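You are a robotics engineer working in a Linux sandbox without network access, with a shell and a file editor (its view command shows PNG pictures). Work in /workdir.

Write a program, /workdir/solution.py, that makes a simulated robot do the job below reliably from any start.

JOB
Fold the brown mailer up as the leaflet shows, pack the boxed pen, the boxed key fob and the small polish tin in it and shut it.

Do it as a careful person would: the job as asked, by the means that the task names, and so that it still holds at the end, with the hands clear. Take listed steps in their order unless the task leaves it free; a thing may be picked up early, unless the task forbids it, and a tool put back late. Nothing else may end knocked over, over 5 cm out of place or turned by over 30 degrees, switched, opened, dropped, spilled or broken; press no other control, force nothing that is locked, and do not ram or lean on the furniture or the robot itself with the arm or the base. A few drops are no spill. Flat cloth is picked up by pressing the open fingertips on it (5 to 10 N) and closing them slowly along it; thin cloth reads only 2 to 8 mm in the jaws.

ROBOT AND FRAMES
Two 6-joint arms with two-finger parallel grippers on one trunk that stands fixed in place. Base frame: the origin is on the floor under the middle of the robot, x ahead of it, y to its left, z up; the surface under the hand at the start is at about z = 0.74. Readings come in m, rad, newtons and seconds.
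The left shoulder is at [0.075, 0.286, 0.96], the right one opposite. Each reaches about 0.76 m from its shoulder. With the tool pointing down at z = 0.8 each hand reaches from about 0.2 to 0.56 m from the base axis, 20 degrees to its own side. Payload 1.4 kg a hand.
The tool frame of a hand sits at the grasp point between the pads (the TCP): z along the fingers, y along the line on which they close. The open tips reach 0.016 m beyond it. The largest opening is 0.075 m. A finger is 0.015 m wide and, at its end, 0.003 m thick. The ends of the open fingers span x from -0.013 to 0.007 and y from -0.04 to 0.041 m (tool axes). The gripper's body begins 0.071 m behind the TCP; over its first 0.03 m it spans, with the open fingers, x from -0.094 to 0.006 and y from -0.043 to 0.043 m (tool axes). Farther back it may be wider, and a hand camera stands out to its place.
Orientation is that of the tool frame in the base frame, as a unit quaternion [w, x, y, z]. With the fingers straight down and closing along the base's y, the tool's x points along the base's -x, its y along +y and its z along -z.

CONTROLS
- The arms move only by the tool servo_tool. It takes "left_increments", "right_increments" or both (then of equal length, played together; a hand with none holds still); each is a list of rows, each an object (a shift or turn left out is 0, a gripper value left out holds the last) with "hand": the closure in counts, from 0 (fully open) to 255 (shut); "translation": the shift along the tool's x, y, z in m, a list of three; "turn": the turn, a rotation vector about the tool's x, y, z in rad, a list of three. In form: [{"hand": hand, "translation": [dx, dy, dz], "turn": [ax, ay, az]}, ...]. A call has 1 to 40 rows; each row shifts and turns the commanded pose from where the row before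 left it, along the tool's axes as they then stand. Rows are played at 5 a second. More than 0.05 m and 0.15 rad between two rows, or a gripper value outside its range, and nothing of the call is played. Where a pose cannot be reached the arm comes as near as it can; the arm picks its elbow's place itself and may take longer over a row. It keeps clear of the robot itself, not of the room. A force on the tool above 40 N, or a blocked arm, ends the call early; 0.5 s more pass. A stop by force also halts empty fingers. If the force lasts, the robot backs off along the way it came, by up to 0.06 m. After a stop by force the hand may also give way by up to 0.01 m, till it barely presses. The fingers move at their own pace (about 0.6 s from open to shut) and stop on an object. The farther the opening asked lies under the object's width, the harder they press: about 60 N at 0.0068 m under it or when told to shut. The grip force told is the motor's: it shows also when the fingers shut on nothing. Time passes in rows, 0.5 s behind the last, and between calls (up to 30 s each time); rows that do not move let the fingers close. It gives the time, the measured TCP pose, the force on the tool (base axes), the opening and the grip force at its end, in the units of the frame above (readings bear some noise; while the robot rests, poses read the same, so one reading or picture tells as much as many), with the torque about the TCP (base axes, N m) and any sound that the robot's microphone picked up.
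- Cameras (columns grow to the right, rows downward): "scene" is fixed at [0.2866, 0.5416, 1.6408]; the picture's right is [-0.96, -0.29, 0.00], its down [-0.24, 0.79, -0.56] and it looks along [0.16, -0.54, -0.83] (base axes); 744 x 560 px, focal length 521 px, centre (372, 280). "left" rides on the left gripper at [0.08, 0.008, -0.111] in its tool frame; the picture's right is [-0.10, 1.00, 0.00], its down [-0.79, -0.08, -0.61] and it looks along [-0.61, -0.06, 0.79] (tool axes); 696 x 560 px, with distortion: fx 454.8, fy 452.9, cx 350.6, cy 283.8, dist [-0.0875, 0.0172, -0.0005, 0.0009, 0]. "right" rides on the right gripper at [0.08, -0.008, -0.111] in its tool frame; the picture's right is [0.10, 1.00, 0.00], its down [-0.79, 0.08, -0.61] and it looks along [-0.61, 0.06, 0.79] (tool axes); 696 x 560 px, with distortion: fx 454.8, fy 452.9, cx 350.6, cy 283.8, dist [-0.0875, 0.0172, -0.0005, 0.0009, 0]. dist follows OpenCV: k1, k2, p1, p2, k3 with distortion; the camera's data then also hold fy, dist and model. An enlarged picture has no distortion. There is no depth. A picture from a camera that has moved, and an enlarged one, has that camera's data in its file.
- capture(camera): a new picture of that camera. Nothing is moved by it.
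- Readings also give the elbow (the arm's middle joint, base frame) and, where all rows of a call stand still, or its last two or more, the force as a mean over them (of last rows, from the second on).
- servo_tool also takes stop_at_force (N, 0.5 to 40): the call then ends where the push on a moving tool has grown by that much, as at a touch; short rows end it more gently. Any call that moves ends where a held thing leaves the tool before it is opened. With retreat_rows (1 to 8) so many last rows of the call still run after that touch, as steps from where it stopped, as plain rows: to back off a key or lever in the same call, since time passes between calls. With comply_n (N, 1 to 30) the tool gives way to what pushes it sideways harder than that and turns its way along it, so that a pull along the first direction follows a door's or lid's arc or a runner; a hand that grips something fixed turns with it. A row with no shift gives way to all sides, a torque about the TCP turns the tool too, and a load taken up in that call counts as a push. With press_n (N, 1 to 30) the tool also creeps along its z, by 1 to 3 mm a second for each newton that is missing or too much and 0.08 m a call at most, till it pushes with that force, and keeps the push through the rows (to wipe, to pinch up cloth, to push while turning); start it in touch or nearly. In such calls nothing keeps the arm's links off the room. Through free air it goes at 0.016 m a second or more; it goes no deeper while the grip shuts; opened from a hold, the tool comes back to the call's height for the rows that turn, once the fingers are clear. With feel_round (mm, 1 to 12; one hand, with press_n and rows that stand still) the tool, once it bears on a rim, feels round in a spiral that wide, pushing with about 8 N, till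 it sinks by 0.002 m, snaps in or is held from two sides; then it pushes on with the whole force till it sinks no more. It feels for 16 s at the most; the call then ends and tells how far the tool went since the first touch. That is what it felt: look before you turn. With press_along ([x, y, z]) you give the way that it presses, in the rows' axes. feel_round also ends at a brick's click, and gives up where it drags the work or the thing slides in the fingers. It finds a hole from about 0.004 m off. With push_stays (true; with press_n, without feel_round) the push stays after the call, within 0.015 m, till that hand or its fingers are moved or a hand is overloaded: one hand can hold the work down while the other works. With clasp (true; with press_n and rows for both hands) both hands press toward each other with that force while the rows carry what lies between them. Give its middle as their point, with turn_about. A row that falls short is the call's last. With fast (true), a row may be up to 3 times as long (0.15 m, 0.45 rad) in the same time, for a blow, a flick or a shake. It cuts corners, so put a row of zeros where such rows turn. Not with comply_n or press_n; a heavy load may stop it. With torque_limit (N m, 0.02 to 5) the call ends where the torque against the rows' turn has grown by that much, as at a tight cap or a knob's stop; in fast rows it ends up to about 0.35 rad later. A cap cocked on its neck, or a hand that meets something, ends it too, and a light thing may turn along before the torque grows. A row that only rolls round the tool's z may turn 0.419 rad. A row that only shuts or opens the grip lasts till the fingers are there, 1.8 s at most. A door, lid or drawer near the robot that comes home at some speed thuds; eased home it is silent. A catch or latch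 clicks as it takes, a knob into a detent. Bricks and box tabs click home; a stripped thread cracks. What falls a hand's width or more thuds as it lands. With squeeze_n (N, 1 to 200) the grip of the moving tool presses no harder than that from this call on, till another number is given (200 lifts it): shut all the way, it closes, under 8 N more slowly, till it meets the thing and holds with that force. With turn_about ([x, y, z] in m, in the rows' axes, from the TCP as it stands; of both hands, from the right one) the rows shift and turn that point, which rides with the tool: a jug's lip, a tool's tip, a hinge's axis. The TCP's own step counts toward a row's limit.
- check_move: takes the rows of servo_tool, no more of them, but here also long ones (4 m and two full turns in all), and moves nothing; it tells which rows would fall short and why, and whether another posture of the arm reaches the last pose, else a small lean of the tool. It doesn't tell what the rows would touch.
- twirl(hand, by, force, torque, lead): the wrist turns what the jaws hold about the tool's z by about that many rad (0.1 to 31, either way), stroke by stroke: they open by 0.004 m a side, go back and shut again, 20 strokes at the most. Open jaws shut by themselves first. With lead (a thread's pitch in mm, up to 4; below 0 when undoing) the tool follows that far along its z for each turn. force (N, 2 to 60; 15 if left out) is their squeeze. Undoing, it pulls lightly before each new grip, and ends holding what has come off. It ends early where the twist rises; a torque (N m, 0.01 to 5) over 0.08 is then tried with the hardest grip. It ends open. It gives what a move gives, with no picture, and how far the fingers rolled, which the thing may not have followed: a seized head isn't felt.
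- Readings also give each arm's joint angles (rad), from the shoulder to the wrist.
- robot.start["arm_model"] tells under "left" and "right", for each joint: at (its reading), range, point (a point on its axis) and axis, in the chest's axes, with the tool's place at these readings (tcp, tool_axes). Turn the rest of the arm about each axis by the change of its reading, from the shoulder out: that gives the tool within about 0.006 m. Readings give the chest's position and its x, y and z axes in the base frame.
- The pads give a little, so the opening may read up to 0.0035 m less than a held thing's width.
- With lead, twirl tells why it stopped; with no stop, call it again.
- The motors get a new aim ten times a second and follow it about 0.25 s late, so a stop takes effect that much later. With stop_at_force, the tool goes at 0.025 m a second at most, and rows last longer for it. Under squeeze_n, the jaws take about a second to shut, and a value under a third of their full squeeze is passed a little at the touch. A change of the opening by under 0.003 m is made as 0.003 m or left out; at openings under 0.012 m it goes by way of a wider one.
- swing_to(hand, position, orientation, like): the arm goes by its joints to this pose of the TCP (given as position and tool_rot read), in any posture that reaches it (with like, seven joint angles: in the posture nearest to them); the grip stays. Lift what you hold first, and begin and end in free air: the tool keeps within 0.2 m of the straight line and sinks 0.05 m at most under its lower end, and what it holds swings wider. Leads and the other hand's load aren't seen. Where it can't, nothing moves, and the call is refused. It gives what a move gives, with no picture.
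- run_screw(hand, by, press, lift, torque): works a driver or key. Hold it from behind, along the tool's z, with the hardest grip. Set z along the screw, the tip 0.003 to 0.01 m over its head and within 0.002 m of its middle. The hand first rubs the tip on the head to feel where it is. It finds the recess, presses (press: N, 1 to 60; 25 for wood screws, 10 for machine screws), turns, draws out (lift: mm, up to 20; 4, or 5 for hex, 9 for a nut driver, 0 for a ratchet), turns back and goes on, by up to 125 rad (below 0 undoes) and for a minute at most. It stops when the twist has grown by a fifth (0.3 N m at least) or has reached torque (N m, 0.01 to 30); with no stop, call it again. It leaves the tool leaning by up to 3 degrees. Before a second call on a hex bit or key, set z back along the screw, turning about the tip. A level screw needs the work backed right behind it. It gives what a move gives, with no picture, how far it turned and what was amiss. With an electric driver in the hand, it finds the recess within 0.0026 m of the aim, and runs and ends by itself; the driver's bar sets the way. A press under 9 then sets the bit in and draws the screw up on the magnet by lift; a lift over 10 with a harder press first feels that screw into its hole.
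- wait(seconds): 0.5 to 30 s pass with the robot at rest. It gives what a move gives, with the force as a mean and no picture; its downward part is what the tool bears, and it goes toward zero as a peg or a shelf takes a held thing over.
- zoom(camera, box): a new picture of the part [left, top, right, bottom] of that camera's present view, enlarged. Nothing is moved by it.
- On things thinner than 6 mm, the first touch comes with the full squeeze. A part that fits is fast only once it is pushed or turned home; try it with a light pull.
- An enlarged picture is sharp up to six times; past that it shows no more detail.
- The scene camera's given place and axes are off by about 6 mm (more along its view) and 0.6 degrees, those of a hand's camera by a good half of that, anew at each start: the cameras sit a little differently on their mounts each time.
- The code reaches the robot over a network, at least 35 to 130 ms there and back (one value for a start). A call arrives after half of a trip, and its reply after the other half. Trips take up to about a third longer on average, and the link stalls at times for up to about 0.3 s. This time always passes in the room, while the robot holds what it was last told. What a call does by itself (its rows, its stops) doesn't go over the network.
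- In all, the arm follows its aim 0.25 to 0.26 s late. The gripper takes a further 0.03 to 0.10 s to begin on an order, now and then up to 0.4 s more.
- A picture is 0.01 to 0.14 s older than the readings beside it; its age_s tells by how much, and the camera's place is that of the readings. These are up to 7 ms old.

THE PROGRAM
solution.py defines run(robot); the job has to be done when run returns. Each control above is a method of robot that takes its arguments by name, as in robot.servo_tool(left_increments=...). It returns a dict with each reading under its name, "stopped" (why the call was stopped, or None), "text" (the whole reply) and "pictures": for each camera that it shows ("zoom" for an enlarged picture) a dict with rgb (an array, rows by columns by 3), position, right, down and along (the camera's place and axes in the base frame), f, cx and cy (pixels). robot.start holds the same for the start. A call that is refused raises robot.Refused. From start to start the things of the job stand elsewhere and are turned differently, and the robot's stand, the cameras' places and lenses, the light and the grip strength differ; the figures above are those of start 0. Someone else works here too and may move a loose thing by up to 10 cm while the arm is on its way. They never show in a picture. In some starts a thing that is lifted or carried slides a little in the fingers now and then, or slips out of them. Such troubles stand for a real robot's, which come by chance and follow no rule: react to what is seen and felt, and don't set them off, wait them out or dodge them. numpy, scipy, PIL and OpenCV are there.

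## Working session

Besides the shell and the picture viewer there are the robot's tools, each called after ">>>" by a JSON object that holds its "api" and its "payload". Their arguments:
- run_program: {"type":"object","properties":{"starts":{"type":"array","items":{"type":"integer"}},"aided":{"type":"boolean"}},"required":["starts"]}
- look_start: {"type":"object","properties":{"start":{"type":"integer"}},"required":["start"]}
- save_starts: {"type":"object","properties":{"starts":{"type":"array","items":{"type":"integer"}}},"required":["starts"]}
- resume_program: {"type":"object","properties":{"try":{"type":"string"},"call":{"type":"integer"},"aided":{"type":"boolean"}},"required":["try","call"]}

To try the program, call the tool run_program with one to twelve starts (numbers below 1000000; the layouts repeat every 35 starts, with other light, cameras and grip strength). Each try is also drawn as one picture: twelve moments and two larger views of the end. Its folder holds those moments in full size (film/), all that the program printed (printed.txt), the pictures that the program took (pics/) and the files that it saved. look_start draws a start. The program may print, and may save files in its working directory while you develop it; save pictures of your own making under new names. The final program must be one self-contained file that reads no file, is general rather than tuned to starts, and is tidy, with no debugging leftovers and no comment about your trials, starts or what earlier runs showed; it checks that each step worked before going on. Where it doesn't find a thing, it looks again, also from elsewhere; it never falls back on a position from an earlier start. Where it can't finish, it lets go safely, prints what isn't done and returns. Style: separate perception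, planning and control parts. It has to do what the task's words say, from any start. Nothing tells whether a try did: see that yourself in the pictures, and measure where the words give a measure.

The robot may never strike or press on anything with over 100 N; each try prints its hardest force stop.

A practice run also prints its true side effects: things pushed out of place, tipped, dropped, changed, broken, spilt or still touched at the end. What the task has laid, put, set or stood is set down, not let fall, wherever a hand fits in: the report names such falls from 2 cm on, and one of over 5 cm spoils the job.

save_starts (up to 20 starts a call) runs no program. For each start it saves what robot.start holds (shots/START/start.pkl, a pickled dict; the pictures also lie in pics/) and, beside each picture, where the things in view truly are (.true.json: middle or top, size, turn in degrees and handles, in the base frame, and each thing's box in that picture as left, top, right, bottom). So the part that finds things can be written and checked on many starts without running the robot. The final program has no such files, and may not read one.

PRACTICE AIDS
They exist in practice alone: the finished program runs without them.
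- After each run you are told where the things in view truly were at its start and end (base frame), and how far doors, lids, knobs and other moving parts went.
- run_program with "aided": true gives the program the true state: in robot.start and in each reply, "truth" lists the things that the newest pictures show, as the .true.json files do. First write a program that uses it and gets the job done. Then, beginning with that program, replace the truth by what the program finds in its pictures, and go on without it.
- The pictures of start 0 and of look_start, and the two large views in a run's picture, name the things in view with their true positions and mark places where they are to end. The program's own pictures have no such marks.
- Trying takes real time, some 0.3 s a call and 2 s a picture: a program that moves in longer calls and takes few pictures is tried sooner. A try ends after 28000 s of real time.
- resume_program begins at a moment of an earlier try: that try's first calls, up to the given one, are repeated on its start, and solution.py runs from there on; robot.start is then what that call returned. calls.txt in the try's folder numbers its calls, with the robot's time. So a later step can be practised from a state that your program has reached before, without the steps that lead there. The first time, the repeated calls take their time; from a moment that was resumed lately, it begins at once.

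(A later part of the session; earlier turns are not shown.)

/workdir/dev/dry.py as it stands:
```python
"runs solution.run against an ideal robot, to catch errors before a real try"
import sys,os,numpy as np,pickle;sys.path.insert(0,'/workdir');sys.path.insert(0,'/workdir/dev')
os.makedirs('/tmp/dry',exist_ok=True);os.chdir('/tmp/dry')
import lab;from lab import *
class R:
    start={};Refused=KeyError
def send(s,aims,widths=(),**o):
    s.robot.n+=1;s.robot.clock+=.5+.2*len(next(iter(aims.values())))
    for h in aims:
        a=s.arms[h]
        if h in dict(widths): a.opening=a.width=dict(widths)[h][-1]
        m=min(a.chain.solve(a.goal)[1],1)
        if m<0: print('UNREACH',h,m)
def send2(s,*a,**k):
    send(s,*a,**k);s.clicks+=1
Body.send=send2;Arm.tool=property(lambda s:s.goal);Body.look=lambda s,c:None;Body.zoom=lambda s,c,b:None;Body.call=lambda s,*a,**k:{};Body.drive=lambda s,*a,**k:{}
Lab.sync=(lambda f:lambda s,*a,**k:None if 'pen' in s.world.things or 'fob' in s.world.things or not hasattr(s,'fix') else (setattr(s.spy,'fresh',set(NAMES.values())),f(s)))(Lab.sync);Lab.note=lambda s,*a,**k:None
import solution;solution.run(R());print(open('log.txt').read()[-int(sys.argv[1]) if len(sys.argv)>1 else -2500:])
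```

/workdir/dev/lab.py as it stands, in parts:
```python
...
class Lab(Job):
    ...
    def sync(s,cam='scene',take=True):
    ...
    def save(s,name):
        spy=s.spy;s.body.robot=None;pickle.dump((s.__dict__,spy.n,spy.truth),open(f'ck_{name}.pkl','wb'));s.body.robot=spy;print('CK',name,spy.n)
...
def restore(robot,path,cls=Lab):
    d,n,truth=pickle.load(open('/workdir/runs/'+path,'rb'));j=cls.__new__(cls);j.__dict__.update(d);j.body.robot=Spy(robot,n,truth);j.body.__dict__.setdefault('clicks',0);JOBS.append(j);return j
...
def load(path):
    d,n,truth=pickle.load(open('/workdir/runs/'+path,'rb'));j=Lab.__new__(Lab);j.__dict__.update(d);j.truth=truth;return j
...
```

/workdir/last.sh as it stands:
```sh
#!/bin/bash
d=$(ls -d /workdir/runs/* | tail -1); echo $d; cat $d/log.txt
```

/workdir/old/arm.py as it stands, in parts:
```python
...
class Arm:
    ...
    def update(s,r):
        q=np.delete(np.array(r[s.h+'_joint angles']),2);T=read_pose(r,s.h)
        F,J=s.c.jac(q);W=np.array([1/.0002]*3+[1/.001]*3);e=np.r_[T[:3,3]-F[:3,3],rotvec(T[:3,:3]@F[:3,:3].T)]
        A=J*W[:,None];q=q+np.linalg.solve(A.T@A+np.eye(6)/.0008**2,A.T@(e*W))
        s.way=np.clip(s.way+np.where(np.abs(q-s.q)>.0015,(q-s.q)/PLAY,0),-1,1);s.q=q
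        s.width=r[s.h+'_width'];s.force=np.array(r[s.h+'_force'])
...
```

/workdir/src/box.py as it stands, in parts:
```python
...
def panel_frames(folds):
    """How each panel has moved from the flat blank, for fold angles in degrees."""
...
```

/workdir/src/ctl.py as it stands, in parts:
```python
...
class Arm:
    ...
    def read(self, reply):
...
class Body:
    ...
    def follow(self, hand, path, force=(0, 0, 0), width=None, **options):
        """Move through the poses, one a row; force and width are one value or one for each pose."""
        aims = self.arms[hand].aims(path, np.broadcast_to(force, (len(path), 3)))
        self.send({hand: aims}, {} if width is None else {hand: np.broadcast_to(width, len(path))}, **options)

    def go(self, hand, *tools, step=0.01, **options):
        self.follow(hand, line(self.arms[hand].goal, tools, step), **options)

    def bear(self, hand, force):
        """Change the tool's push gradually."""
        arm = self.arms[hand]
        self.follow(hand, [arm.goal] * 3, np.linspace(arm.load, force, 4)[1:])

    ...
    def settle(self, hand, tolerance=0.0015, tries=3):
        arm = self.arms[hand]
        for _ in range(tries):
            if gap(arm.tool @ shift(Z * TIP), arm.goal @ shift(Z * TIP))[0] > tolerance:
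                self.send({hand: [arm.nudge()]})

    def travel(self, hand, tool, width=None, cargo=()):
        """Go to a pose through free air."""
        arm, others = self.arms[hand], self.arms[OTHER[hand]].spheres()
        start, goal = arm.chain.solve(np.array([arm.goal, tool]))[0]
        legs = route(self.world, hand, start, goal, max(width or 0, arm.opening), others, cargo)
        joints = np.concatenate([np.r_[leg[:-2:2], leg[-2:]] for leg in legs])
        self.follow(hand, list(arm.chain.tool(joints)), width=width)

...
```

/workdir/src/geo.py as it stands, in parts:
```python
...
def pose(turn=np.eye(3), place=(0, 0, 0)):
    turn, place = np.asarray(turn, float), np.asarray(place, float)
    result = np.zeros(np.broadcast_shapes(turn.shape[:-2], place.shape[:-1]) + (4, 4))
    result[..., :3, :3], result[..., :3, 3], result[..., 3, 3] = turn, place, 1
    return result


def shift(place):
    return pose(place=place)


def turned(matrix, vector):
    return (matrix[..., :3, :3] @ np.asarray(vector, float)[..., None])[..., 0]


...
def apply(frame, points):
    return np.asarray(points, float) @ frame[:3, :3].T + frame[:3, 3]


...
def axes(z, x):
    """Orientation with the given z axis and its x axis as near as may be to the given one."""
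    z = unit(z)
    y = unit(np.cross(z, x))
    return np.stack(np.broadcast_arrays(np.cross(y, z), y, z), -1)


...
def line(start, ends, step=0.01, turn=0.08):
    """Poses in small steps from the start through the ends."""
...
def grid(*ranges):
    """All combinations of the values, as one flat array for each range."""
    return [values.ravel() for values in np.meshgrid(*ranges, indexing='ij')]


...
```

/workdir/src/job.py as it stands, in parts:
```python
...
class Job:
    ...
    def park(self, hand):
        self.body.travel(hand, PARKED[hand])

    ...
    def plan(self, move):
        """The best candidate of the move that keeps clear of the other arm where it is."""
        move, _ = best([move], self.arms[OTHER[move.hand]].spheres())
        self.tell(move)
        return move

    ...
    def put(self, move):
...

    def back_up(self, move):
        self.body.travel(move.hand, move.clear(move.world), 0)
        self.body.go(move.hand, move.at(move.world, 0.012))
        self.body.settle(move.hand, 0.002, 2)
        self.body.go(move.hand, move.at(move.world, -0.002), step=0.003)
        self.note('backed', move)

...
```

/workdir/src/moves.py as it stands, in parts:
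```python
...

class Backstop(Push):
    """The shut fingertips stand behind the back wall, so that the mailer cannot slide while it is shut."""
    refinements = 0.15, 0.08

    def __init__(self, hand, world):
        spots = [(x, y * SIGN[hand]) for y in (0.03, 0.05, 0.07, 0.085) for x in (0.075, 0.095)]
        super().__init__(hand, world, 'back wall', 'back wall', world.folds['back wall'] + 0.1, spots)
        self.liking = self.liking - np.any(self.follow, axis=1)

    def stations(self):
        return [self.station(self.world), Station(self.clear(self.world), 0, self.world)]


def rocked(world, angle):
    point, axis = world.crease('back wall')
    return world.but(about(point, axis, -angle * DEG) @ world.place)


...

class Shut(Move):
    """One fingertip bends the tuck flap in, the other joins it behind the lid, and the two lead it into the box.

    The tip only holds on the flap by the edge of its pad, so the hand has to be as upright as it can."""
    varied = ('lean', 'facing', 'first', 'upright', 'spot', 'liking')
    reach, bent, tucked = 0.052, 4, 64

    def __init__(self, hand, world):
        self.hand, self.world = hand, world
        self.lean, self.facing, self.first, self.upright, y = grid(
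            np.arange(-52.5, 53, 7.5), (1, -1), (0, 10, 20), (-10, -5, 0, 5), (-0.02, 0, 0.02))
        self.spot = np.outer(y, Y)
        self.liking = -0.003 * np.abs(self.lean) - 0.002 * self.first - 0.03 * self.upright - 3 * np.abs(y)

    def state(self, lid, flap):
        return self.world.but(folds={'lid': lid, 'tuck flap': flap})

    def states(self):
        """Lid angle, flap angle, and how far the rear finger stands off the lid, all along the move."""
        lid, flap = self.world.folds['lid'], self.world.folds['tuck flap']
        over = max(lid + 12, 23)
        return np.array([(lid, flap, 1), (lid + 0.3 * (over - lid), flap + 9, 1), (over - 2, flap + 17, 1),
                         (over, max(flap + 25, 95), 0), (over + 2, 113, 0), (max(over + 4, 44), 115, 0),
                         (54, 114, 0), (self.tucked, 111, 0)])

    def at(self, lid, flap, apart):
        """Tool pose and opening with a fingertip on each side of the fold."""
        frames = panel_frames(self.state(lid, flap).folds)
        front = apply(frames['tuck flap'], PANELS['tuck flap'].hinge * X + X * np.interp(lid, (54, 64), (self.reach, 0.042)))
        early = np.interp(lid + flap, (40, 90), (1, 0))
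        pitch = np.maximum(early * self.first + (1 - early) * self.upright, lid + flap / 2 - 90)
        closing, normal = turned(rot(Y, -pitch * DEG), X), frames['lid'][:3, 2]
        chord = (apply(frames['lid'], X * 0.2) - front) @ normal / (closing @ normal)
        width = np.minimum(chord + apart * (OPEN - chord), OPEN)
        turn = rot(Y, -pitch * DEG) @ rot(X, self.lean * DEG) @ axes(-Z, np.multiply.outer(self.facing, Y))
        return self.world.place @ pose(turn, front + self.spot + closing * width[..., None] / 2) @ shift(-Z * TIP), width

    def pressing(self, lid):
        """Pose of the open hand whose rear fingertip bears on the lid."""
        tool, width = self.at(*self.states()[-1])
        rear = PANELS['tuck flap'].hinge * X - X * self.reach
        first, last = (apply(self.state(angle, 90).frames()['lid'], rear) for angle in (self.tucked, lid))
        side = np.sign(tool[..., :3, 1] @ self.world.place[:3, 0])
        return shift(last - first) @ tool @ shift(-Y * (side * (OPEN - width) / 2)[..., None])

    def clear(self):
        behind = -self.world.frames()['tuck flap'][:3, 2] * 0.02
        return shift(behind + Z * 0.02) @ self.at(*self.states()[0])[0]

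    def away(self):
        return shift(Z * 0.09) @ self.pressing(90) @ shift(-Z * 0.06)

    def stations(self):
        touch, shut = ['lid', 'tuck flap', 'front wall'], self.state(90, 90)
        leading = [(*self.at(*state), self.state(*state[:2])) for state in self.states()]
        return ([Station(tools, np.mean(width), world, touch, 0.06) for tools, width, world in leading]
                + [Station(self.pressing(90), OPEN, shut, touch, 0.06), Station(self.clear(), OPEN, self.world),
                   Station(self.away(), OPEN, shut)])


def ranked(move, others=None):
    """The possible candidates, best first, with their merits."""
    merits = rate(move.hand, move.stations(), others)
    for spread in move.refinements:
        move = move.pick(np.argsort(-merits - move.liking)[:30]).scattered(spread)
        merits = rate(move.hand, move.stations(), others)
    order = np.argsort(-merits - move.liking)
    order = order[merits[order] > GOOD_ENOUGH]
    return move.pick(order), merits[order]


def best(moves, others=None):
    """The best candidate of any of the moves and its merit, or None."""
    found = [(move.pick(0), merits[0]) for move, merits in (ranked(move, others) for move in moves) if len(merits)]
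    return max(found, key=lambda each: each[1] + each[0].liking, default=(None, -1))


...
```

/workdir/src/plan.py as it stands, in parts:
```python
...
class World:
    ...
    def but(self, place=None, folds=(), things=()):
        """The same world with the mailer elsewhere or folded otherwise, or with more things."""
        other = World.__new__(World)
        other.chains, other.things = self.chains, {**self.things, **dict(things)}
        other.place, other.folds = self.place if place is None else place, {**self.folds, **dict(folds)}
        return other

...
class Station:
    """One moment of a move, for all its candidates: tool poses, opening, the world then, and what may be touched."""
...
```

```bash
cd /workdir; python3 - <<'E'
import sys,re;sys.path.insert(0,'dev')
from ed import sub
s=open('src/moves.py').read()
a=s.index('class Backstop');b=s.index('def rocked');s=s[:a]+s[b:]
a=s.index('class Shut');b=s.index('def ranked')
s=s[:a]+'''class Shut(Move):
    """One fingertip bends the tuck flap in, the other joins it behind the lid, and the two lead it into the box.

    The tips hold on the card by the edges of their pads, so the opening sets the angle of the flap."""
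    varied = ('lean', 'facing', 'first', 'rear', 'spot', 'liking')
    reach, flap, tucked = 0.048, 114, 63

    def __init__(self, hand, world):
        self.hand, self.world = hand, world
        self.lean, self.facing, self.first, self.rear, y = grid(
            np.arange(-52.5, 53, 7.5), (1, -1), (0, 10, 20), (0.028, 0.032, 0.036, 0.04), (-0.02, 0, 0.02))
        self.spot = np.outer(y, Y)
        self.liking = -0.003 * np.abs(self.lean) - 0.002 * self.first + 35 * self.rear - 3 * np.abs(y)

    def state(self, lid, flap):
        return self.world.but(folds={'lid': lid, 'tuck flap': flap})

    def states(self):
        """Lid angle, flap angle, and how far the rear finger stands off the lid, all along the move."""
        lid, flap = self.world.folds['lid'], self.world.folds['tuck flap']
        over = max(lid + 2, 23)
        return np.array([(lid, flap, 1), (lid + 0.3 * (over - lid), flap + 9, 1), (over - 2, flap + 17, 1),
                         (over, max(flap + 25, 95), 0), (over + 2, self.flap, 0)])

    def tips(self, lid, flap):
        frames, fold = panel_frames(self.state(lid, flap).folds), PANELS['tuck flap'].hinge * X
        return (apply(frames['tuck flap'], fold + X * self.reach) + self.spot,
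                apply(frames['lid'], fold - np.multiply.outer(self.rear, X)) + self.spot)

    def holding(self, front, pitch, width):
        """Pose of the hand with its front fingertip at that point."""
        turn = rot(Y, -pitch)
        tips = pose(turn @ rot(X, self.lean * DEG) @ axes(-Z, np.multiply.outer(self.facing, Y)), front)
        return self.world.place @ shift(turn[..., 0] * np.asarray(width)[..., None] / 2) @ tips @ shift(-Z * TIP)

    def at(self, lid, flap, apart=0):
        """Tool pose and opening with a fingertip on each side of the fold."""
        front, rear = self.tips(lid, flap)
        chord = np.subtract(*self.tips(*self.states()[3, :2])[::-1]) if apart else rear - front
        pitch, width = np.arctan2(chord[..., 2], chord[..., 0]), np.linalg.norm(chord, axis=-1)
        pitch = pitch + np.interp(lid + flap, (40, 90), (1, 0)) * (self.first * DEG - pitch)
        width = np.minimum(width + apart * (OPEN - width), OPEN)
        return self.holding(front, pitch, width), width

    def pressing(self, lid, pitch=12, width=OPEN):
        """Pose of the hand whose rear fingertip bears on the lid."""
        return self.holding(self.tips(lid, 90)[1] - rot(Y, -pitch * DEG) @ X * width, pitch * DEG, width)

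    def clear(self):
        behind = -self.world.frames()['tuck flap'][:3, 2] * 0.02
        return shift(behind + Z * 0.02) @ self.at(*self.states()[0])[0]

    def away(self):
        return shift(Z * 0.09) @ self.pressing(90) @ shift(-Z * 0.06)

    def stations(self):
        touch, shut = ['lid', 'tuck flap', 'front wall'], self.state(90, 90)
        states = [*self.states(), (45, self.flap), (self.tucked, self.flap)]
        leading = [(*self.at(*state), self.state(*state[:2])) for state in states]
        return ([Station(tools, np.mean(width), world, touch, 0.06) for tools, width, world in leading]
                + [Station(self.pressing(lid), OPEN, self.state(lid, 95), touch, 0.06) for lid in (self.tucked, 90)]
                + [Station(self.clear(), OPEN, self.world), Station(self.away(), OPEN, shut)])


'''+s[b:]
open('src/moves.py','w').write(s)
s=open('src/job.py').read()
a=s.index('    def back_up')
s=s[:a]+'''    def lead(self, move, first, last):
        """Take lid and flap from one state to the next."""
        tools, widths = zip(*(move.at(*state) for state in np.linspace(first, last, 7)[1:]))
        self.body.follow(move.hand, list(tools), -2 * Z, widths)
        self.body.settle(move.hand, 0.003, 1)
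        self.world.folds = move.state(*last[:2]).folds
        self.note('stage %.4f %s' % (self.arms[move.hand].width, last[:2]), move)

    def shut(self, move):
        body, hand, states = self.body, move.hand, move.states()
        body.travel(hand, move.clear(), OPEN)
        body.settle(hand, 0.003, 1)
        body.go(hand, move.at(*states[0])[0])
        self.note('in', move)
        states = [*states, (45, move.flap, 0), (55, move.flap, 0), (move.tucked, move.flap, 0)]
        for first, last in zip(states, states[1:]):
            self.lead(move, first, last)
        width = self.arms[hand].opening
        body.go(hand, move.pressing(move.tucked + 4, 22, width), step=0.004, force=-3 * Z)
        self.note('turned', move)
        path = line(self.arms[hand].goal, [move.pressing(move.tucked + 8)], 0.003)
        body.follow(hand, path, -3 * Z, np.linspace(width, OPEN, len(path) + 1)[1:])
        self.note('opened', move)
        for angle in (80, 90):
            body.go(hand, move.pressing(angle), step=0.004, force=-4 * Z)
            self.note('down', move)
        for force in (8, 14):
            body.bear(hand, -force * Z)
            self.note('press', move)
        body.bear(hand, np.zeros(3))
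        body.go(hand, move.pressing(90) @ shift(-Z * 0.06), move.away())
        self.note('off', move)
'''
open('src/job.py','w').write(s)
E
cat > solution.py <<'E'
import sys; sys.path.insert(0,'/workdir/dev')
from lab import *
@quiet
def run(robot):
    j=restore(robot,'082_start17/ck_tin.pkl');w=j.world;b=j.body
    j.park('right');j.sync('left');w.folds.update({'front wall':89,'back wall':89,'lid':-22})
    note=j.note;j.note=lambda *a:(j.sync('scene',False),note(*a))
    m=j.plan(Shut('left',w.but()))
    j.shut(m);del j.note;j.save('shut');j.sync('left');j.note('look')
E
time python3 dev/dry.py; cat > /tmp/t.py <<'E'
import sys; sys.path.insert(0,'/workdir/dev')
from lab import *
j=load('082_start17/ck_tin.pkl');w=j.world;w.folds.update({'front wall':89,'back wall':89,'lid':-22})
m,q=best([Shut('left',w.but())]);print(q)
for s in [*m.states(),(45,114,0),(63,114,0)]:
    t,wd=m.at(*s);t=inv(w.place)@t;print(s,apply(t,Z*TIP)*1e3,t[:3,2]*10,wd*1e3)
E
python3 /tmp/t.py
```

```text
Shut left {'lean': np.float64(-45.0), 'facing': np.int64(1), 'first': np.int64(20), 'rear': np.float64(0.04), 'spot': array([0., 0., 0.]), 'liking': np.float64(1.225)} None
CK shut 722
real 1

0.838681117787494
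[-22.   52.8   1. ] [121.7   0.  237.2] [ 2.4 -7.1 -6.6] 75.0
[-8.5 61.8  1. ] [ 82.    0.  227.3] [ 1.3 -7.1 -6.9] 75.0
[21.  69.8  1. ] [ 10.3  -0.  176.2] [-1.8 -7.1 -6.8] 75.0
[23. 95.  0.] [  4.7   0.  154.3] [-1.8 -7.1 -6.8] 61.94521409267686
[ 25. 114.   0.] [  6.6  -0.  145.8] [-0.2 -7.1 -7.1] 50.88848205930705
(45, 114, 0) [-15.    0.  122.3] [ 2.3 -7.1 -6.7] 50.888482059307016
(63, 114, 0) [-26.5   0.   95.9] [ 4.2 -7.1 -5.7] 50.88848205930704
real	0m1.171s
user	0m1.573s
sys	0m0.104s
```

>>> {"api": "resume_program", "payload": {"try": "runs/082_start17", "call": 704, "aided": true}}

```text
start 17: the program ran to its end; ended at 1218 s after 45 calls; force stops 0; side effects: none; picture: runs/084_start17/film.png
truly, at the start (base frame, m): brown mailer middle [0.341, 0.09, 0.741], turned -69.0 degrees; boxed pen middle [0.413, -0.265, 0.766], turned -139.0 degrees; brown mailer inside top [0.345, 0.092, 0.743], turned -69.0 degrees; boxed key fob middle [0.37, -0.329, 0.766], turned -139.0 degrees; small polish tin middle [0.29, -0.226, 0.766], turned -139.0 degrees; brown mailer front wall middle [0.251, 0.055, 0.741], turned to 0.0 degrees (shut 90.0, open 0.0); order board middle [0.365, -0.267, 0.749], turned -139.0 degrees; brown mailer right front ear middle [0.299, -0.064, 0.741], turned to -0.0 degrees (shut 90.0, open 0.0); brown mailer right outer wall middle [0.392, -0.039, 0.741], turned to 0.0 degrees (shut 90.0, open 0.0); brown mailer left front ear middle [0.206, 0.174, 0.741], turned to -0.0 degrees (shut 90.0, open 0.0); brown mailer right inner wall middle [0.42, -0.111, 0.741], turned to 0.0 degrees (shut 90.0, open 0.0); brown mailer right wall top middle [0.406, -0.076, 0.741], turned to 0.0 degrees (shut 90.0,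 open 0.0); brown mailer back wall middle [0.432, 0.125, 0.741], turned to -0.0 degrees (shut 90.0, open 0.0); brown mailer left outer wall middle [0.291, 0.219, 0.741], turned to 0.0 degrees (shut 90.0, open 0.0); brown mailer right back ear middle [0.477, 0.006, 0.741], turned to 0.0 degrees (shut 90.0, open 0.0); brown mailer left wall top middle [0.276, 0.256, 0.741], turned to 0.0 degrees (shut 90.0, open 0.0)
truly, at the end (base frame, m): brown mailer middle [0.472, 0.151, 0.741], turned -84.0 degrees; small polish tin middle [0.449, 0.188, 0.751], turned 155.0 degrees; brown mailer tuck flap middle [0.408, 0.144, 0.876], turned to 57.4 degrees (shut 90.0, open 0.0); brown mailer left lid wing middle [0.459, 0.239, 0.829], turned to 96.1 degrees (shut 90.0, open 0.0); brown mailer lid middle [0.485, 0.153, 0.85], turned to 50.7 degrees (shut 90.0, open 0.0); brown mailer left wall top middle [0.461, 0.251, 0.813], turned to 81.6 degrees (shut 90.0, open 0.0); brown mailer front wall middle [0.41, 0.145, 0.777], turned to 89.5 degrees (shut 90.0, open 0.0); brown mailer left outer wall middle [0.461, 0.254, 0.777], turned to 89.7 degrees (shut 90.0, open 0.0); brown mailer back wall middle [0.532, 0.157, 0.777], turned to 90.9 degrees (shut 90.0, open 0.0); order board middle [0.365, -0.267, 0.749], turned -139.0 degrees; mailer leaflet middle [0.795, 0.172, 0.873], turned -90.0 degrees
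truly, parts that move: brown mailer front wall turns from 90 (shut) to 0 (open) degrees: 0 at the start, 0 to 89.5 on the way, 89.5 at the end; brown mailer right front ear turns from 90 (shut) to 0 (open) degrees: -0 at the start, -0 to -0 on the way, -0 at the end; brown mailer right outer wall turns from 90 (shut) to 0 (open) degrees: 0 at the start, 0 to 0 on the way, 0 at the end; brown mailer left front ear turns from 90 (shut) to 0 (open) degrees: -0 at the start, -0 to 89.6 on the way, 89.6 at the end; brown mailer right inner wall turns from 90 (shut) to 0 (open) degrees: 0 at the start, 0 to 90.9 on the way, 90.9 at the end; brown mailer right wall top turns from 90 (shut) to 0 (open) degrees: 0 at the start, 0 to 88.5 on the way, 88.5 at the end; brown mailer back wall turns from 90 (shut) to 0 (open) degrees: -0 at the start, -0 to 91.1 on the way, 90.9 at the end; brown mailer left outer wall turns from 90 (shut) to 0 (open) degrees: 0 at the start, 0 to 89.7 on the way, 89.7 at the end
```

```bash
cd /workdir; ./last.sh | sed -E 's/ (L|R)(FE|BE|OW|WT|IW)[=~][0-9]+//g' | cut -c1-170
```

```text
/workdir/runs/084_start17
Shut left {'lean': np.float64(-45.0), 'facing': np.int64(1), 'first': np.int64(20), 'rear': np.float64(0.04), 'spot': array([0., 0., 0.]), 'liking': np.float64(1.225)} No
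  in 711 1186s [-1.   5.  -1.4] F[ 2.1 -1.3 -4. ] k0.0 (0.454 0.146 0.741 y6 t0) FW~90 BW=90 L=-21 TF=56 LLWg=96 RLWg=98
  stage 0.0747 [-8.5 61.8] 714 1188s [-0.4  7.8 -3.5] F[ 0.3 -3.4 -5.5] k0.0 (0.454 0.146 0.741 y6 t0) FW~89 BW=91 L=-6 TF=61 LLWg=96 RLWg=98
  stage 0.0749 [21.  69.8] 717 1191s [-9.6  3.5 -7.4] F[-0.2 -2.1 -4. ] k0.0 (0.454 0.146 0.741 y6 t0) FW=90 BW=91 L=24 TF=72 LLWg=96 RLWg=98
  stage 0.0620 [23. 95.] 720 1194s [-4.1  2.6  2.5] F[ 0.7 -3.1 -5.8] k0.0 (0.454 0.146 0.741 y6 t0) FW=90 BW=91 L=25 TF=89 LLWg=96 RLWg=98
  stage 0.0494 [ 25. 114.] 723 1196s [-7.5  2.6 -0.2] F[ 2.5 -3.5 -8.1] k0.0 (0.460 0.146 0.741 y6 t0) FW=90 BW=91 L=33 TF=104 LLWg=96 RLWg=98
  stage 0.0495 (45, 114) 726 1199s [-7.2  3.2 -4.7] F[ 4.5 -4.9 -8.9] k0.0 (0.464 0.147 0.741 y6 t0) FW=90 BW=91 L=54 TF=100 LLWg=96 RLWg=98
  stage 0.0497 (55, 114) 729 1202s [-5.7  3.4 -4.8] F[ 4.  -3.6 -6.4] k0.0 (0.467 0.148 0.741 y6 t0) FW=90 BW=91 L=64 TF=96 LLWg=96 RLWg=98
  stage 0.0494 (63, 114) 732 1204s [-7.5  4.5 -6.1] F[  8.2  -7.  -10.4] k0.0 (0.470 0.149 0.741 y6 t0) FW=90 BW=91 L=72 TF=87 LLWg=96 RLWg=98
  turned 734 1206s [-1.8  5.2 -2.5] F[ 1.  -2.2 -5.6] k0.0 (0.473 0.149 0.741 y6 t0) FW=90 BW=91 L=74 TF=67 LLWg=96 RLWg=98
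  opened 736 1208s [6.7 6.2 1.4] F[-0.6 -2.2 -5. ] k0.0 (0.474 0.149 0.741 y6 t0) FW=90 BW=91 L=72 TF=58 LLWg=96 RLWg=98
  down 738 1209s [4.6 6.8 0.3] F[ 0.9 -2.9 -8.2] k0.0 (0.474 0.149 0.741 y6 t0) FW=90 BW=91 L=81 TF=58 LLWg=96 RLWg=98
  down 740 1210s [14.9  3.3 10. ] F[  1.   -3.3 -10.9] k0.0 (0.474 0.149 0.741 y6 t0) FW=90 BW=91 L=82 TF=58 LLWg=96 RLWg=98
  press 742 1212s [15.3  2.9  9. ] F[ -0.9  -2.7 -12.1] k0.0 (0.474 0.149 0.741 y6 t0) FW=90 BW=91 L=82 TF=58 LLWg=96 RLWg=98
  press 744 1213s [16.   2.7  8.9] F[  0.2  -3.3 -18.1] k0.0 (0.474 0.149 0.741 y6 t0) FW=90 BW=91 L=82 TF=58 LLWg=96 RLWg=99
  off 747 1218s [0.9 3.3 0.4] F[ 0.4 -1.9 -2.7] k0.0 (0.472 0.151 0.741 y6 t0) FW=90 BW=91 L=51 TF=57 LLWg=96 RLWg=98
CK shut 747
  look 749 1218s  (0.472 0.151 0.741 y6 t0) FW=90 BW=91 L=51 TF=57 LLWg=96 RLWg=98
real 64
```

```bash
cd /workdir; for r in 080 081 082; do echo $r; grep -n -A18 '^Shut' runs/${r}_start17/log.txt | sed -E 's/ (L|R)(FE|BE|OW|WT|IW)[=~][0-9]+//g' | cut -c1-150; done; ls runs/084_start17/pics | tail -40 | tr '\n' ' '
```

```text
080
1:Shut left {'lean': np.int64(-15), 'facing': np.int64(1), 'first': np.int64(20), 'spot': array([0., 0., 0.]), 'liking': np.float64(-0.145000000000000
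2-  in 618 1067s [-0.8  7.3 -0.1] F[-0.6 -0.7  0.8] k0.0 (0.456 0.147 0.742 y7 t0) FW~90 BW=90 L=-10 TF=56 LLWg=96 RLWg=98
3-  stage 0.0747 622 1070s [-3.2  4.2 -2. ] F[-0.1 -0.8 -3.9] k0.0 (0.454 0.144 0.741 y7 t0) FW=90 BW=91 L=19 TF=70 LLWg=96 RLWg~98
4-  stage 0.0572 626 1073s [-3.3  4.5 -2.1] F[-0.2 -0.7  0.9] k0.0 (0.454 0.143 0.741 y7 t0) FW=90 BW=91 L=46 TF=70 LLWg=96 RLWg~98
5-  stage 0.0389 630 1076s [-3.3  5.9 -4.3] F[ 2.2 -1.  -4.5] k0.0 (0.481 0.144 0.741 y6 t0) FW=90 BW=91 L=61 TF=69 LLWg=96 RLWg~98
6-  stage 0.0387 634 1080s [-6.   7.3 -6. ] F[ 1.6 -0.6 -3.2] k0.0 (0.482 0.144 0.741 y6 t0) FW=90 BW=91 L=77 TF=57 LLWg=96 RLWg~98
7-  opened 635 1081s [-3.2  8.7 -3.6] F[ 1.1 -0.8 -4.8] k0.0 (0.480 0.145 0.742 y7 t0) FW=90 BW=91 L=76 TF=54 LLWg=96 RLWg~98
8-  down 636 1083s [-3.4  8.5 -2.3] F[-0.6 -0.4 -3.7] k0.0 (0.478 0.146 0.741 y7 t0) FW=90 BW=91 L=82 TF=48 LLWg=96 RLWg~98
9-  down 637 1084s [-1.1  7.2  3.2] F[ 2.8 -1.4 -8.3] k0.0 (0.480 0.146 0.741 y8 t0) FW=90 BW=91 L=86 TF=43 LLWg=96 RLWg~98
10-  press 638 1085s [-0.5  5.7  3.1] F[  2.8  -1.1 -13. ] k0.0 (0.480 0.146 0.741 y8 t0) FW=90 BW=91 L=87 TF=44 LLWg=96 RLWg~98
11-  press 639 1086s [-0.4  5.5  2. ] F[  1.1   0.6 -16.3] k0.0 (0.480 0.146 0.741 y8 t0) FW=91 BW=91 L=87 TF=43 LLWg=96 RLWg~98
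12-  off 641 1089s [3.6 3.1 2.6] F[-1.5 -0.2 -0.4] k0.0 (0.459 0.151 0.741 y15 t0) FW=91 BW=91 L=65 TF=46 LLWg=96 RLWg~98
13-CK shut 641
14-  end 643 1095s  (0.443 0.530 0.741 y36 t0) FW=91 BW=90 L=44 TF=42 LLWg~96 RLWg~98
15-  end 645 1106s  (0.443 0.530 0.741 y36 t0) FW=91 BW=90 L=44 TF=42 LLWg~96 RLWg~98
16-real 62
081
1:Shut left {'lean': np.int64(-45), 'facing': np.int64(1), 'upright': np.int64(10), 'spot': array([0., 0., 0.]), 'liking': np.float64(-0.535)} None
2-  in 618 1067s [-2.2  5.5 -0.5] F[ 1.3 -1.5 -3.6] k0.0 (0.456 0.147 0.741 y7 t0) FW~90 BW=90 L=-10 TF=57 LLWg=96 RLWg=98
3-  stage 0.0749 622 1070s [-4.   1.7 -3.5] F[ 0.1 -2.3 -3. ] k0.0 (0.456 0.147 0.741 y7 t0) FW=90 BW=91 L=11 TF=74 LLWg=96 RLWg~98
4-  stage 0.0510 626 1072s [-5.2  2.7  1.9] F[ 3.5 -4.  -9. ] k0.0 (0.455 0.147 0.741 y7 t0) FW=90 BW=91 L=13 TF=99 LLWg=96 RLWg=98
5-  stage 0.0484 630 1076s [-0.9  2.7  3.9] F[ 1.9 -4.1 -8.4] k0.0 (0.455 0.147 0.741 y7 t0) FW=90 BW=91 L=21 TF=115 LLWg=96 RLWg=98
6-  stage 0.0562 634 1079s [2.3 0.1 6.6] F[ 1.7 -3.5 -7.6] k0.0 (0.460 0.146 0.741 y7 t0) FW=90 BW=91 L=40 TF=115 LLWg=96 RLWg~98
7-  stage 0.0577 638 1083s [-2.2  2.6 -1.1] F[ 3.4 -3.9 -7.9] k0.0 (0.462 0.148 0.741 y7 t0) FW=90 BW=91 L=66 TF=107 LLWg=96 RLWg~98
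8-  opened 639 1084s [6.1 2.1 5.4] F[ 0.5 -1.6 -4.7] k0.0 (0.461 0.149 0.742 y7 t0) FW=89 BW=91 L=60 TF=105 LLWg=96 RLWg~98
9-  down 640 1086s [ 0.4  5.1 -0.3] F[ 2.8 -3.8 -8.5] k0.0 (0.458 0.151 0.741 y7 t0) FW=89 BW=91 L=79 TF=99 LLWg=96 RLWg~98
10-  down 641 1087s [ 0.2  6.3 -0.6] F[ 3.5 -4.6 -9.6] k0.0 (0.456 0.152 0.741 y7 t0) FW=89 BW=91 L=91 TF=88 LLWg=96 RLWg~98
11-  press 642 1088s [ 1.   5.6 -0.2] F[  1.   -2.4 -11.2] k0.0 (0.456 0.152 0.741 y7 t0) FW=89 BW=91 L=91 TF=88 LLWg=96 RLWg~98
12-  press 643 1089s [ 0.6  6.1 -1.4] F[  0.2  -1.8 -16.7] k0.0 (0.456 0.152 0.741 y7 t0) FW=89 BW=91 L=91 TF=88 LLWg=96 RLWg~98
13-  off 645 1094s [1.9 4.5 1.9] F[ 2.4 -3.3 -4.4] k0.0 (0.456 0.152 0.741 y7 t0) FW=89 BW=91 L=91 TF=88 LLWg=96 RLWg~98
14-CK shut 645
15-  look 647 1094s  (0.456 0.152 0.741 y7 t0) FW=89 BW=91 L=91 TF=88 LLWg=96 RLWg~98
16-  end 649 1102s  (0.456 0.152 0.741 y7 t0) FW~89 BW~91 L~91 TF~88 LLWg=96 RLWg~98
17-real 49
082
63:Shut left {'lean': np.int64(-45), 'facing': np.int64(1), 'upright': np.int64(15), 'spot': array([0., 0., 0.]), 'liking': np.float64(-0.735)} None
64-  in 710 1185s [-1.4  5.5 -0.7] F[ 1.4 -1.2 -3.6] k0.0 (0.454 0.146 0.741 y6 t0) FW~90 BW=90 L=-20 TF=57 LLWg=96 RLWg=98
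65-  stage 0.0747 714 1188s [-1.4  3.7 -3.7] F[ 0.8 -1.8 -3.2] k0.0 (0.454 0.146 0.741 y6 t0) FW=90 BW=91 L=13 TF=70 LLWg=96 RLWg=98
66-  stage 0.0513 718 1190s [-2.3  2.4  4.3] F[ 3.9 -5.2 -8.6] k0.0 (0.459 0.143 0.741 y7 t0) FW=90 BW=91 L=32 TF=69 LLWg=96 RLWg=98
67-  stage 0.0485 722 1193s [-5.8  1.3 -1.5] F[ 2.6 -2.3 -4.9] k0.0 (0.465 0.142 0.741 y7 t0) FW=90 BW=91 L=54 TF=54 LLWg=96 RLWg=98
68-  stage 0.0545 726 1196s [-5.5  3.4 -4.4] F[ 1.3 -2.1 -4.1] k0.0 (0.465 0.142 0.741 y7 t0) FW=90 BW=91 L=73 TF=54 LLWg=96 RLWg=98
69-  stage 0.0575 730 1200s [-4.6  1.4 -4.6] F[ 5.2 -5.2 -7.8] k0.0 (0.488 0.143 0.741 y5 t0) FW=90 BW=91 L=76 TF=60 LLWg=96 RLWg=98
70-  opened 731 1201s [-2.6  3.9 -3.6] F[ 2.4 -3.2 -6.6] k0.0 (0.488 0.143 0.741 y5 t0) FW=90 BW=91 L=75 TF=58 LLWg=96 RLWg=98
71-  down 732 1203s [-4.5  6.8 -5.9] F[ 1.8 -2.7 -6.7] k0.0 (0.488 0.143 0.741 y5 t0) FW=90 BW=91 L=86 TF=48 LLWg=96 RLWg=98
72-  down 733 1204s [2.9 4.5 5. ] F[  4.2  -5.3 -11.5] k0.0 (0.488 0.143 0.741 y5 t0) FW=90 BW=91 L=86 TF=46 LLWg=96 RLWg=98
73-  press 734 1205s [3.8 4.2 4.9] F[  3.1  -4.3 -14.5] k0.0 (0.488 0.143 0.741 y5 t0) FW=91 BW=91 L=87 TF=46 LLWg=96 RLWg=98
74-  press 735 1206s [3.6 4.2 4.3] F[  2.4  -3.7 -20.2] k0.0 (0.488 0.143 0.741 y5 t0) FW=91 BW=91 L=87 TF=46 LLWg=96 RLWg=98
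75-  off 737 1211s [1.9 2.5 2.4] F[ 1.6 -2.2 -3.3] k0.0 (0.486 0.145 0.741 y4 t0) FW=91 BW=91 L=54 TF=50 LLWg=96 RLWg=98
76-CK shut 737
77-  look 739 1211s  (0.486 0.145 0.741 y4 t0) FW=91 BW=91 L=54 TF=50 LLWg=96 RLWg=98
78-  end 741 1219s  (0.486 0.145 0.741 y4 t0) FW~91 BW~92 L~48 TF~50 LLWg=96 RLWg~98
79-real 252
774_scene.json 774_scene.png 776_left.json 776_left.png 777_scene.json 777_scene.png 781_scene.json 781_scene.png 784_scene.json 784_scene.png 787_scene.json 787_scene.png 790_scene.json 790_scene.png 793_scene.json 793_scene.png 796_scene.json 796_scene.png 799_scene.json 799_scene.png 802_scene.json 802_scene.png 804_scene.json 804_scene.png 806_scene.json 806_scene.png 808_scene.json 808_scene.png 810_scene.json 810_scene.png 812_scene.json 812_scene.png 814_scene.json 814_scene.png 817_scene.json 817_scene.png 818_left.json 818_left.png 819_scene.json 819_scene.png 
```

```bash
cd /workdir; python3 - <<'E'
import sys,re;sys.path.insert(0,'dev')
s=open('src/moves.py').read()
a=s.index('class Shut');b=s.index('def ranked')
s=s[:a]+'''class Shut(Move):
    """The open fingers come down astride the fold between lid and tuck flap, and lead the flap into the box.

    The rear fingertip bears so near the lid's crease that it outweighs the flap's push, and the box stays put."""
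    varied = ('lean', 'facing', 'first', 'upright', 'spot', 'liking')
    reach, rear, flap, tucked = 0.048, 0.0726, 115, 63

    def __init__(self, hand, world):
        self.hand, self.world = hand, world
        self.lean, self.facing, self.first, self.upright, y = grid(
            np.arange(-52.5, 53, 7.5), (1, -1), (0, 10, 20), (-10, -5, 0), (-0.02, 0, 0.02))
        self.spot = np.outer(y, Y)
        self.liking = -0.003 * np.abs(self.lean) - 0.002 * self.first - 0.03 * self.upright - 3 * np.abs(y)

    def state(self, lid, flap):
        return self.world.but(folds={'lid': lid, 'tuck flap': flap})

    def states(self):
        """Lid angle, flap angle, and how far the rear finger stands off the lid, all along the move."""
        lid, flap = self.world.folds['lid'], self.world.folds['tuck flap']
        over = max(lid + 4, 21)
        return np.array([(lid, flap, 1), (lid + 0.3 * (over - lid), flap + 9, 1), (over, flap + 17, 1),
                         (over + 4, flap + 27, 0), (max(over + 6, 33), 100, 0), (max(over + 8, 41), self.flap, 0),
                         (54, self.flap, 0), (self.tucked, self.flap - 2, 0)])

    def holding(self, front, pitch, width):
        """Pose of the hand with its front fingertip at that point."""
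        turn = rot(Y, -pitch * DEG)
        tips = pose(turn @ rot(X, self.lean * DEG) @ axes(-Z, np.multiply.outer(self.facing, Y)), front + self.spot)
        return self.world.place @ shift(turn[..., 0] * np.asarray(width)[..., None] / 2) @ tips @ shift(-Z * TIP)

    def at(self, lid, flap, apart):
        """Tool pose and opening with a fingertip on each side of the fold."""
        frames = panel_frames(self.state(lid, flap).folds)
        front = apply(frames['tuck flap'], PANELS['tuck flap'].hinge * X + X * self.reach)
        early = np.interp(lid + flap, (40, 90), (1, 0))
        pitch = np.maximum(early * self.first + (1 - early) * self.upright, lid - 51)
        closing, normal = turned(rot(Y, -pitch * DEG), X), frames['lid'][:3, 2]
        chord = (apply(frames['lid'], X * 0.2) - front) @ normal / (closing @ normal)
        width = np.minimum(chord + apart * (OPEN - chord), OPEN)
        return self.holding(front, pitch, width), width

    def pressing(self, lid, rear, pitch=3):
        """Pose of the open hand whose rear fingertip bears on the lid so far behind the fold."""
        tip = apply(panel_frames(self.state(lid, 90).folds)['lid'], (PANELS['tuck flap'].hinge - rear) * X)
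        return self.holding(tip - rot(Y, -pitch * DEG) @ X * OPEN, pitch, OPEN)

    def clear(self):
        behind = -self.world.frames()['tuck flap'][:3, 2] * 0.02
        return shift(behind + Z * 0.02) @ self.at(*self.states()[0])[0]

    def away(self):
        return shift(Z * 0.07) @ self.pressing(90, 0.04) @ shift(-Z * 0.04)

    def stations(self):
        touch = ['lid', 'tuck flap', 'front wall']
        leading = [(*self.at(*state), self.state(*state[:2])) for state in self.states()]
        return ([Station(tools, np.mean(width), world, touch, 0.06) for tools, width, world in leading]
                + [Station(self.pressing(lid, rear), OPEN, self.state(lid, 92), touch, 0.06)
                   for lid, rear in ((80, self.rear), (90, 0.04))]
                + [Station(self.clear(), OPEN, self.world), Station(self.away(), OPEN, self.state(90, 90))])


'''+s[b:]
open('src/moves.py','w').write(s)
s=open('src/job.py').read()
a=s.index('    def lead')
s=s[:a]+'''    def lead(self, move, first, last):
        """Take lid and flap from one state to the next."""
        states = np.linspace(first, last, 7)[1:]
        tools, widths = zip(*(move.at(*state) for state in states))
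        forces = np.outer(np.interp(states[:, 1], (60, 115), (0, 1)), 1.5 * self.world.place[:3, 0] - 3 * Z) - Z
        self.body.follow(move.hand, list(tools), forces, widths)
        self.body.settle(move.hand, 0.003, 2 if last[1] > 90 else 1)
        self.world.folds = move.state(*last[:2]).folds
        self.note('stage %.4f %s' % (self.arms[move.hand].width, last[:2]), move)

    def shut(self, move):
        body, hand, states = self.body, move.hand, move.states()
        body.travel(hand, move.clear(), OPEN)
        body.settle(hand, 0.003, 1)
        body.go(hand, move.at(*states[0])[0])
        self.note('in', move)
        for first, last in zip(states, states[1:]):
            self.lead(move, first, last)
        for angle in (70, 82):
            body.go(hand, move.pressing(angle, move.rear), step=0.002, force=-6 * Z, width=OPEN)
            self.note('down', move)
        body.bear(hand, np.zeros(3))
        body.go(hand, shift(Z * 0.025) @ move.pressing(78, move.rear), shift(Z * 0.025) @ move.pressing(78, 0.04))
        self.note('lifted', move)
        body.go(hand, move.pressing(90, 0.04), step=0.004)
        for force in (6, 12):
            body.bear(hand, -force * Z)
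            self.note('press', move)
        body.bear(hand, np.zeros(3))
        body.go(hand, shift(Z * 0.03) @ move.pressing(90, 0.04), move.away())
        self.note('off', move)
'''
open('src/job.py','w').write(s)
E
python3 dev/dry.py; sed -i 's/for s in \[\*m.states(),(45,114,0),(63,114,0)\]/for s in m.states()/' /tmp/t.py; python3 /tmp/t.py
```

```text
Shut left {'lean': np.float64(-30.0), 'facing': np.int64(1), 'first': np.int64(20), 'upright': np.int64(-10), 'spot': array([0., 0., 0.]), 'liking': np.float64(0.16999999999999998)} None
CK shut 723
real 1

0.6853226884491804
[-22.   52.8   1. ] [121.7   0.  237.2] [ 3.  -5.  -8.1] 75.0
[-9.1 61.8  1. ] [ 83.3  -0.  228.5] [ 1.9 -5.  -8.5] 75.0
[21.  69.8  1. ] [ 11.    0.  179.4] [-1.5 -5.  -8.5] 75.0
[25.  79.8  0. ] [ -3.8  -0.  166.1] [-1.5 -5.  -8.5] 58.47233427870463
[ 33. 100.   0.] [ -4.4  -0.  136.6] [-1.5 -5.  -8.5] 65.97804725288754
[ 41. 115.   0.] [ -0.3   0.  114.6] [-1.5 -5.  -8.5] 70.99810339005342
[ 54. 115.   0.] [-8.1  0.  99.4] [ 0.5 -5.  -8.6] 70.9981033900535
[ 63. 113.   0.] [-12.5   0.   88.3] [ 1.8 -5.  -8.5] 71.98385432633829
```

>>> {"api": "resume_program", "payload": {"try": "runs/082_start17", "call": 704, "aided": true}}

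```text
start 17: the program ran to its end; ended at 1225 s after 49 calls; force stops 0; side effects: none; picture: runs/085_start17/film.png
truly, at the start (base frame, m): brown mailer middle [0.341, 0.09, 0.741], turned -69.0 degrees; boxed pen middle [0.413, -0.265, 0.766], turned -139.0 degrees; brown mailer inside top [0.345, 0.092, 0.743], turned -69.0 degrees; boxed key fob middle [0.37, -0.329, 0.766], turned -139.0 degrees; small polish tin middle [0.29, -0.226, 0.766], turned -139.0 degrees; brown mailer front wall middle [0.251, 0.055, 0.741], turned to 0.0 degrees (shut 90.0, open 0.0); order board middle [0.365, -0.267, 0.749], turned -139.0 degrees; brown mailer right front ear middle [0.299, -0.064, 0.741], turned to -0.0 degrees (shut 90.0, open 0.0); brown mailer right outer wall middle [0.392, -0.039, 0.741], turned to 0.0 degrees (shut 90.0, open 0.0); brown mailer left front ear middle [0.206, 0.174, 0.741], turned to -0.0 degrees (shut 90.0, open 0.0); brown mailer right inner wall middle [0.42, -0.111, 0.741], turned to 0.0 degrees (shut 90.0, open 0.0); brown mailer right wall top middle [0.406, -0.076, 0.741], turned to 0.0 degrees (shut 90.0, open 0.0); brown mailer back wall middle [0.432, 0.125, 0.741], turned to -0.0 degrees (shut 90.0, open 0.0); brown mailer left outer wall middle [0.291, 0.219, 0.741], turned to 0.0 degrees (shut 90.0, open 0.0); brown mailer right back ear middle [0.477, 0.006, 0.741], turned to 0.0 degrees (shut 90.0, open 0.0); brown mailer left wall top middle [0.276, 0.256, 0.741], turned to 0.0 degrees (shut 90.0, open 0.0)
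truly, at the end (base frame, m): brown mailer lid middle [0.459, 0.146, 0.81], turned to 91.3 degrees (shut 90.0, open 0.0); brown mailer left wall top middle [0.448, 0.246, 0.813], turned to 81.6 degrees (shut 90.0, open 0.0); brown mailer front wall middle [0.397, 0.14, 0.777], turned to 89.4 degrees (shut 90.0, open 0.0); brown mailer tuck flap middle [0.4, 0.14, 0.776], turned to 88.3 degrees (shut 90.0, open 0.0); brown mailer left lid wing middle [0.45, 0.235, 0.784], turned to 96.1 degrees (shut 90.0, open 0.0); brown mailer left outer wall middle [0.448, 0.249, 0.777], turned to 89.7 degrees (shut 90.0, open 0.0); brown mailer right wall top middle [0.468, 0.047, 0.813], turned to 88.5 degrees (shut 90.0, open 0.0); brown mailer back wall middle [0.519, 0.152, 0.777], turned to 90.9 degrees (shut 90.0, open 0.0); brown mailer right lid wing middle [0.468, 0.058, 0.784], turned to 97.9 degrees (shut 90.0, open 0.0); brown mailer right front ear middle [0.434, 0.043, 0.776], turned to 89.5 degrees (shut 90.0, open 0.0); brown mailer right inner wall middle [0.468, 0.05, 0.778], turned to 90.9 degrees (shut 90.0, open 0.0); brown mailer right outer wall middle [0.469, 0.043, 0.777], turned to 89.6 degrees (shut 90.0, open 0.0); order board middle [0.365, -0.267, 0.749], turned -139.0 degrees; mailer leaflet middle [0.795, 0.172, 0.873], turned -90.0 degrees
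truly, parts that move: brown mailer front wall turns from 90 (shut) to 0 (open) degrees: 0 at the start, 0 to 89.5 on the way, 89.4 at the end; brown mailer right front ear turns from 90 (shut) to 0 (open) degrees: -0 at the start, -0 to 89.5 on the way, 89.5 at the end; brown mailer right outer wall turns from 90 (shut) to 0 (open) degrees: 0 at the start, 0 to 89.6 on the way, 89.6 at the end; brown mailer left front ear turns from 90 (shut) to 0 (open) degrees: -0 at the start, -0 to 89.6 on the way, 89.6 at the end; brown mailer right inner wall turns from 90 (shut) to 0 (open) degrees: 0 at the start, 0 to 90.9 on the way, 90.9 at the end; brown mailer right wall top turns from 90 (shut) to 0 (open) degrees: 0 at the start, 0 to 88.5 on the way, 88.5 at the end; brown mailer back wall turns from 90 (shut) to 0 (open) degrees: -0 at the start, -0 to 91.1 on the way, 90.9 at the end; brown mailer left outer wall turns from 90 (shut) to 0 (open) degrees: 0 at the start, 0 to 89.7 on the way, 89.7 at the end
```

```bash
cd /workdir; ./last.sh | sed -E 's/ (L|R)(FE|BE|OW|WT|IW)[=~][0-9]+//g' | cut -c1-170
```

```text
/workdir/runs/085_start17
Shut left {'lean': np.float64(-30.0), 'facing': np.int64(1), 'first': np.int64(20), 'upright': np.int64(-10), 'spot': array([0., 0., 0.]), 'liking': np.float64(0.16999999
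  in 711 1185s [-0.5  6.9 -0.3] F[-0.1 -0.8 -1.2] k0.0 (0.454 0.146 0.741 y6 t0) FW~90 BW=90 L=-21 TF=55 LLWg=96 RLWg=98
  stage 0.0747 [-9.1 61.8] 714 1188s [0.1 5.6 0.9] F[-0.4 -1.5 -2.7] k0.0 (0.454 0.146 0.741 y6 t0) FW=90 BW=90 L=-8 TF=60 LLWg=96 RLWg=98
  stage 0.0749 [21.  69.8] 717 1191s [-1.9  5.2 -3.5] F[-0.9 -1.1 -1.9] k0.0 (0.454 0.146 0.741 y6 t0) FW=90 BW=91 L=24 TF=70 LLWg=96 RLWg=98
  stage 0.0576 [25.  79.8] 720 1194s [-2.9  3.3 -2.6] F[-1.2 -1.3 -6.3] k0.0 (0.454 0.146 0.741 y6 t0) FW=90 BW=91 L=27 TF=79 LLWg=96 RLWg=98
  stage 0.0654 [ 33. 100.] 724 1198s [-3.2  2.5 -2.3] F[ 0.7 -1.6 -6.9] k0.0 (0.454 0.146 0.741 y6 t0) FW=90 BW=91 L=35 TF=100 LLWg=96 RLWg=98
  stage 0.0699 [ 41. 115.] 728 1202s [-2.6  3.  -0.1] F[ 0.8 -2.1 -8.9] k0.0 (0.455 0.146 0.741 y6 t0) FW=90 BW=91 L=42 TF=115 LLWg=96 RLWg=98
  stage 0.0694 [ 54. 115.] 732 1206s [-1.1  3.1  0.7] F[ 1.8 -1.2 -6.1] k0.0 (0.457 0.146 0.741 y6 t0) FW=90 BW=91 L=55 TF=115 LLWg=96 RLWg=98
  stage 0.0699 [ 63. 113.] 736 1209s [-0.3  2.4  0.1] F[ 1.  -1.8 -5.8] k0.0 (0.458 0.146 0.741 y6 t0) FW=90 BW=91 L=64 TF=115 LLWg=96 RLWg=98
  down 738 1210s [6.1 3.  4.2] F[-0.8 -0.9 -7.7] k0.0 (0.458 0.146 0.741 y6 t0) FW=90 BW=91 L=62 TF=109 LLWg=96 RLWg=98
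  down 740 1212s [5.4 2.6 5.3] F[-0.5 -0.5 -8.3] k0.0 (0.458 0.146 0.741 y6 t0) FW=90 BW=91 L=74 TF=104 LLWg=96 RLWg=98
  lifted 743 1215s [-0.2  4.6 -1.3] F[ 0.7 -1.6 -2.4] k0.0 (0.458 0.146 0.741 y6 t0) FW=90 BW=91 L=73 TF=102 LLWg=96 RLWg=98
  press 746 1220s [ 0.1  3.6 -1.4] F[-0.6 -0.4 -6.8] k0.0 (0.458 0.146 0.741 y6 t0) FW=89 BW=91 L=91 TF=88 LLWg=96 RLWg=98
  press 748 1221s [ 0.4  3.5 -2.3] F[ -0.9   0.  -11.4] k0.0 (0.458 0.146 0.741 y6 t0) FW=89 BW=91 L=91 TF=88 LLWg=96 RLWg=98
  off 751 1225s [0.9 3.7 1.3] F[-0.  -1.1 -2.7] k0.0 (0.458 0.146 0.741 y6 t0) FW=89 BW=91 L=91 TF=88 LLWg=96 RLWg=98
CK shut 751
  look 753 1225s  (0.458 0.146 0.741 y6 t0) FW=89 BW=91 L=91 TF=88 LLWg=96 RLWg=98
real 66
```

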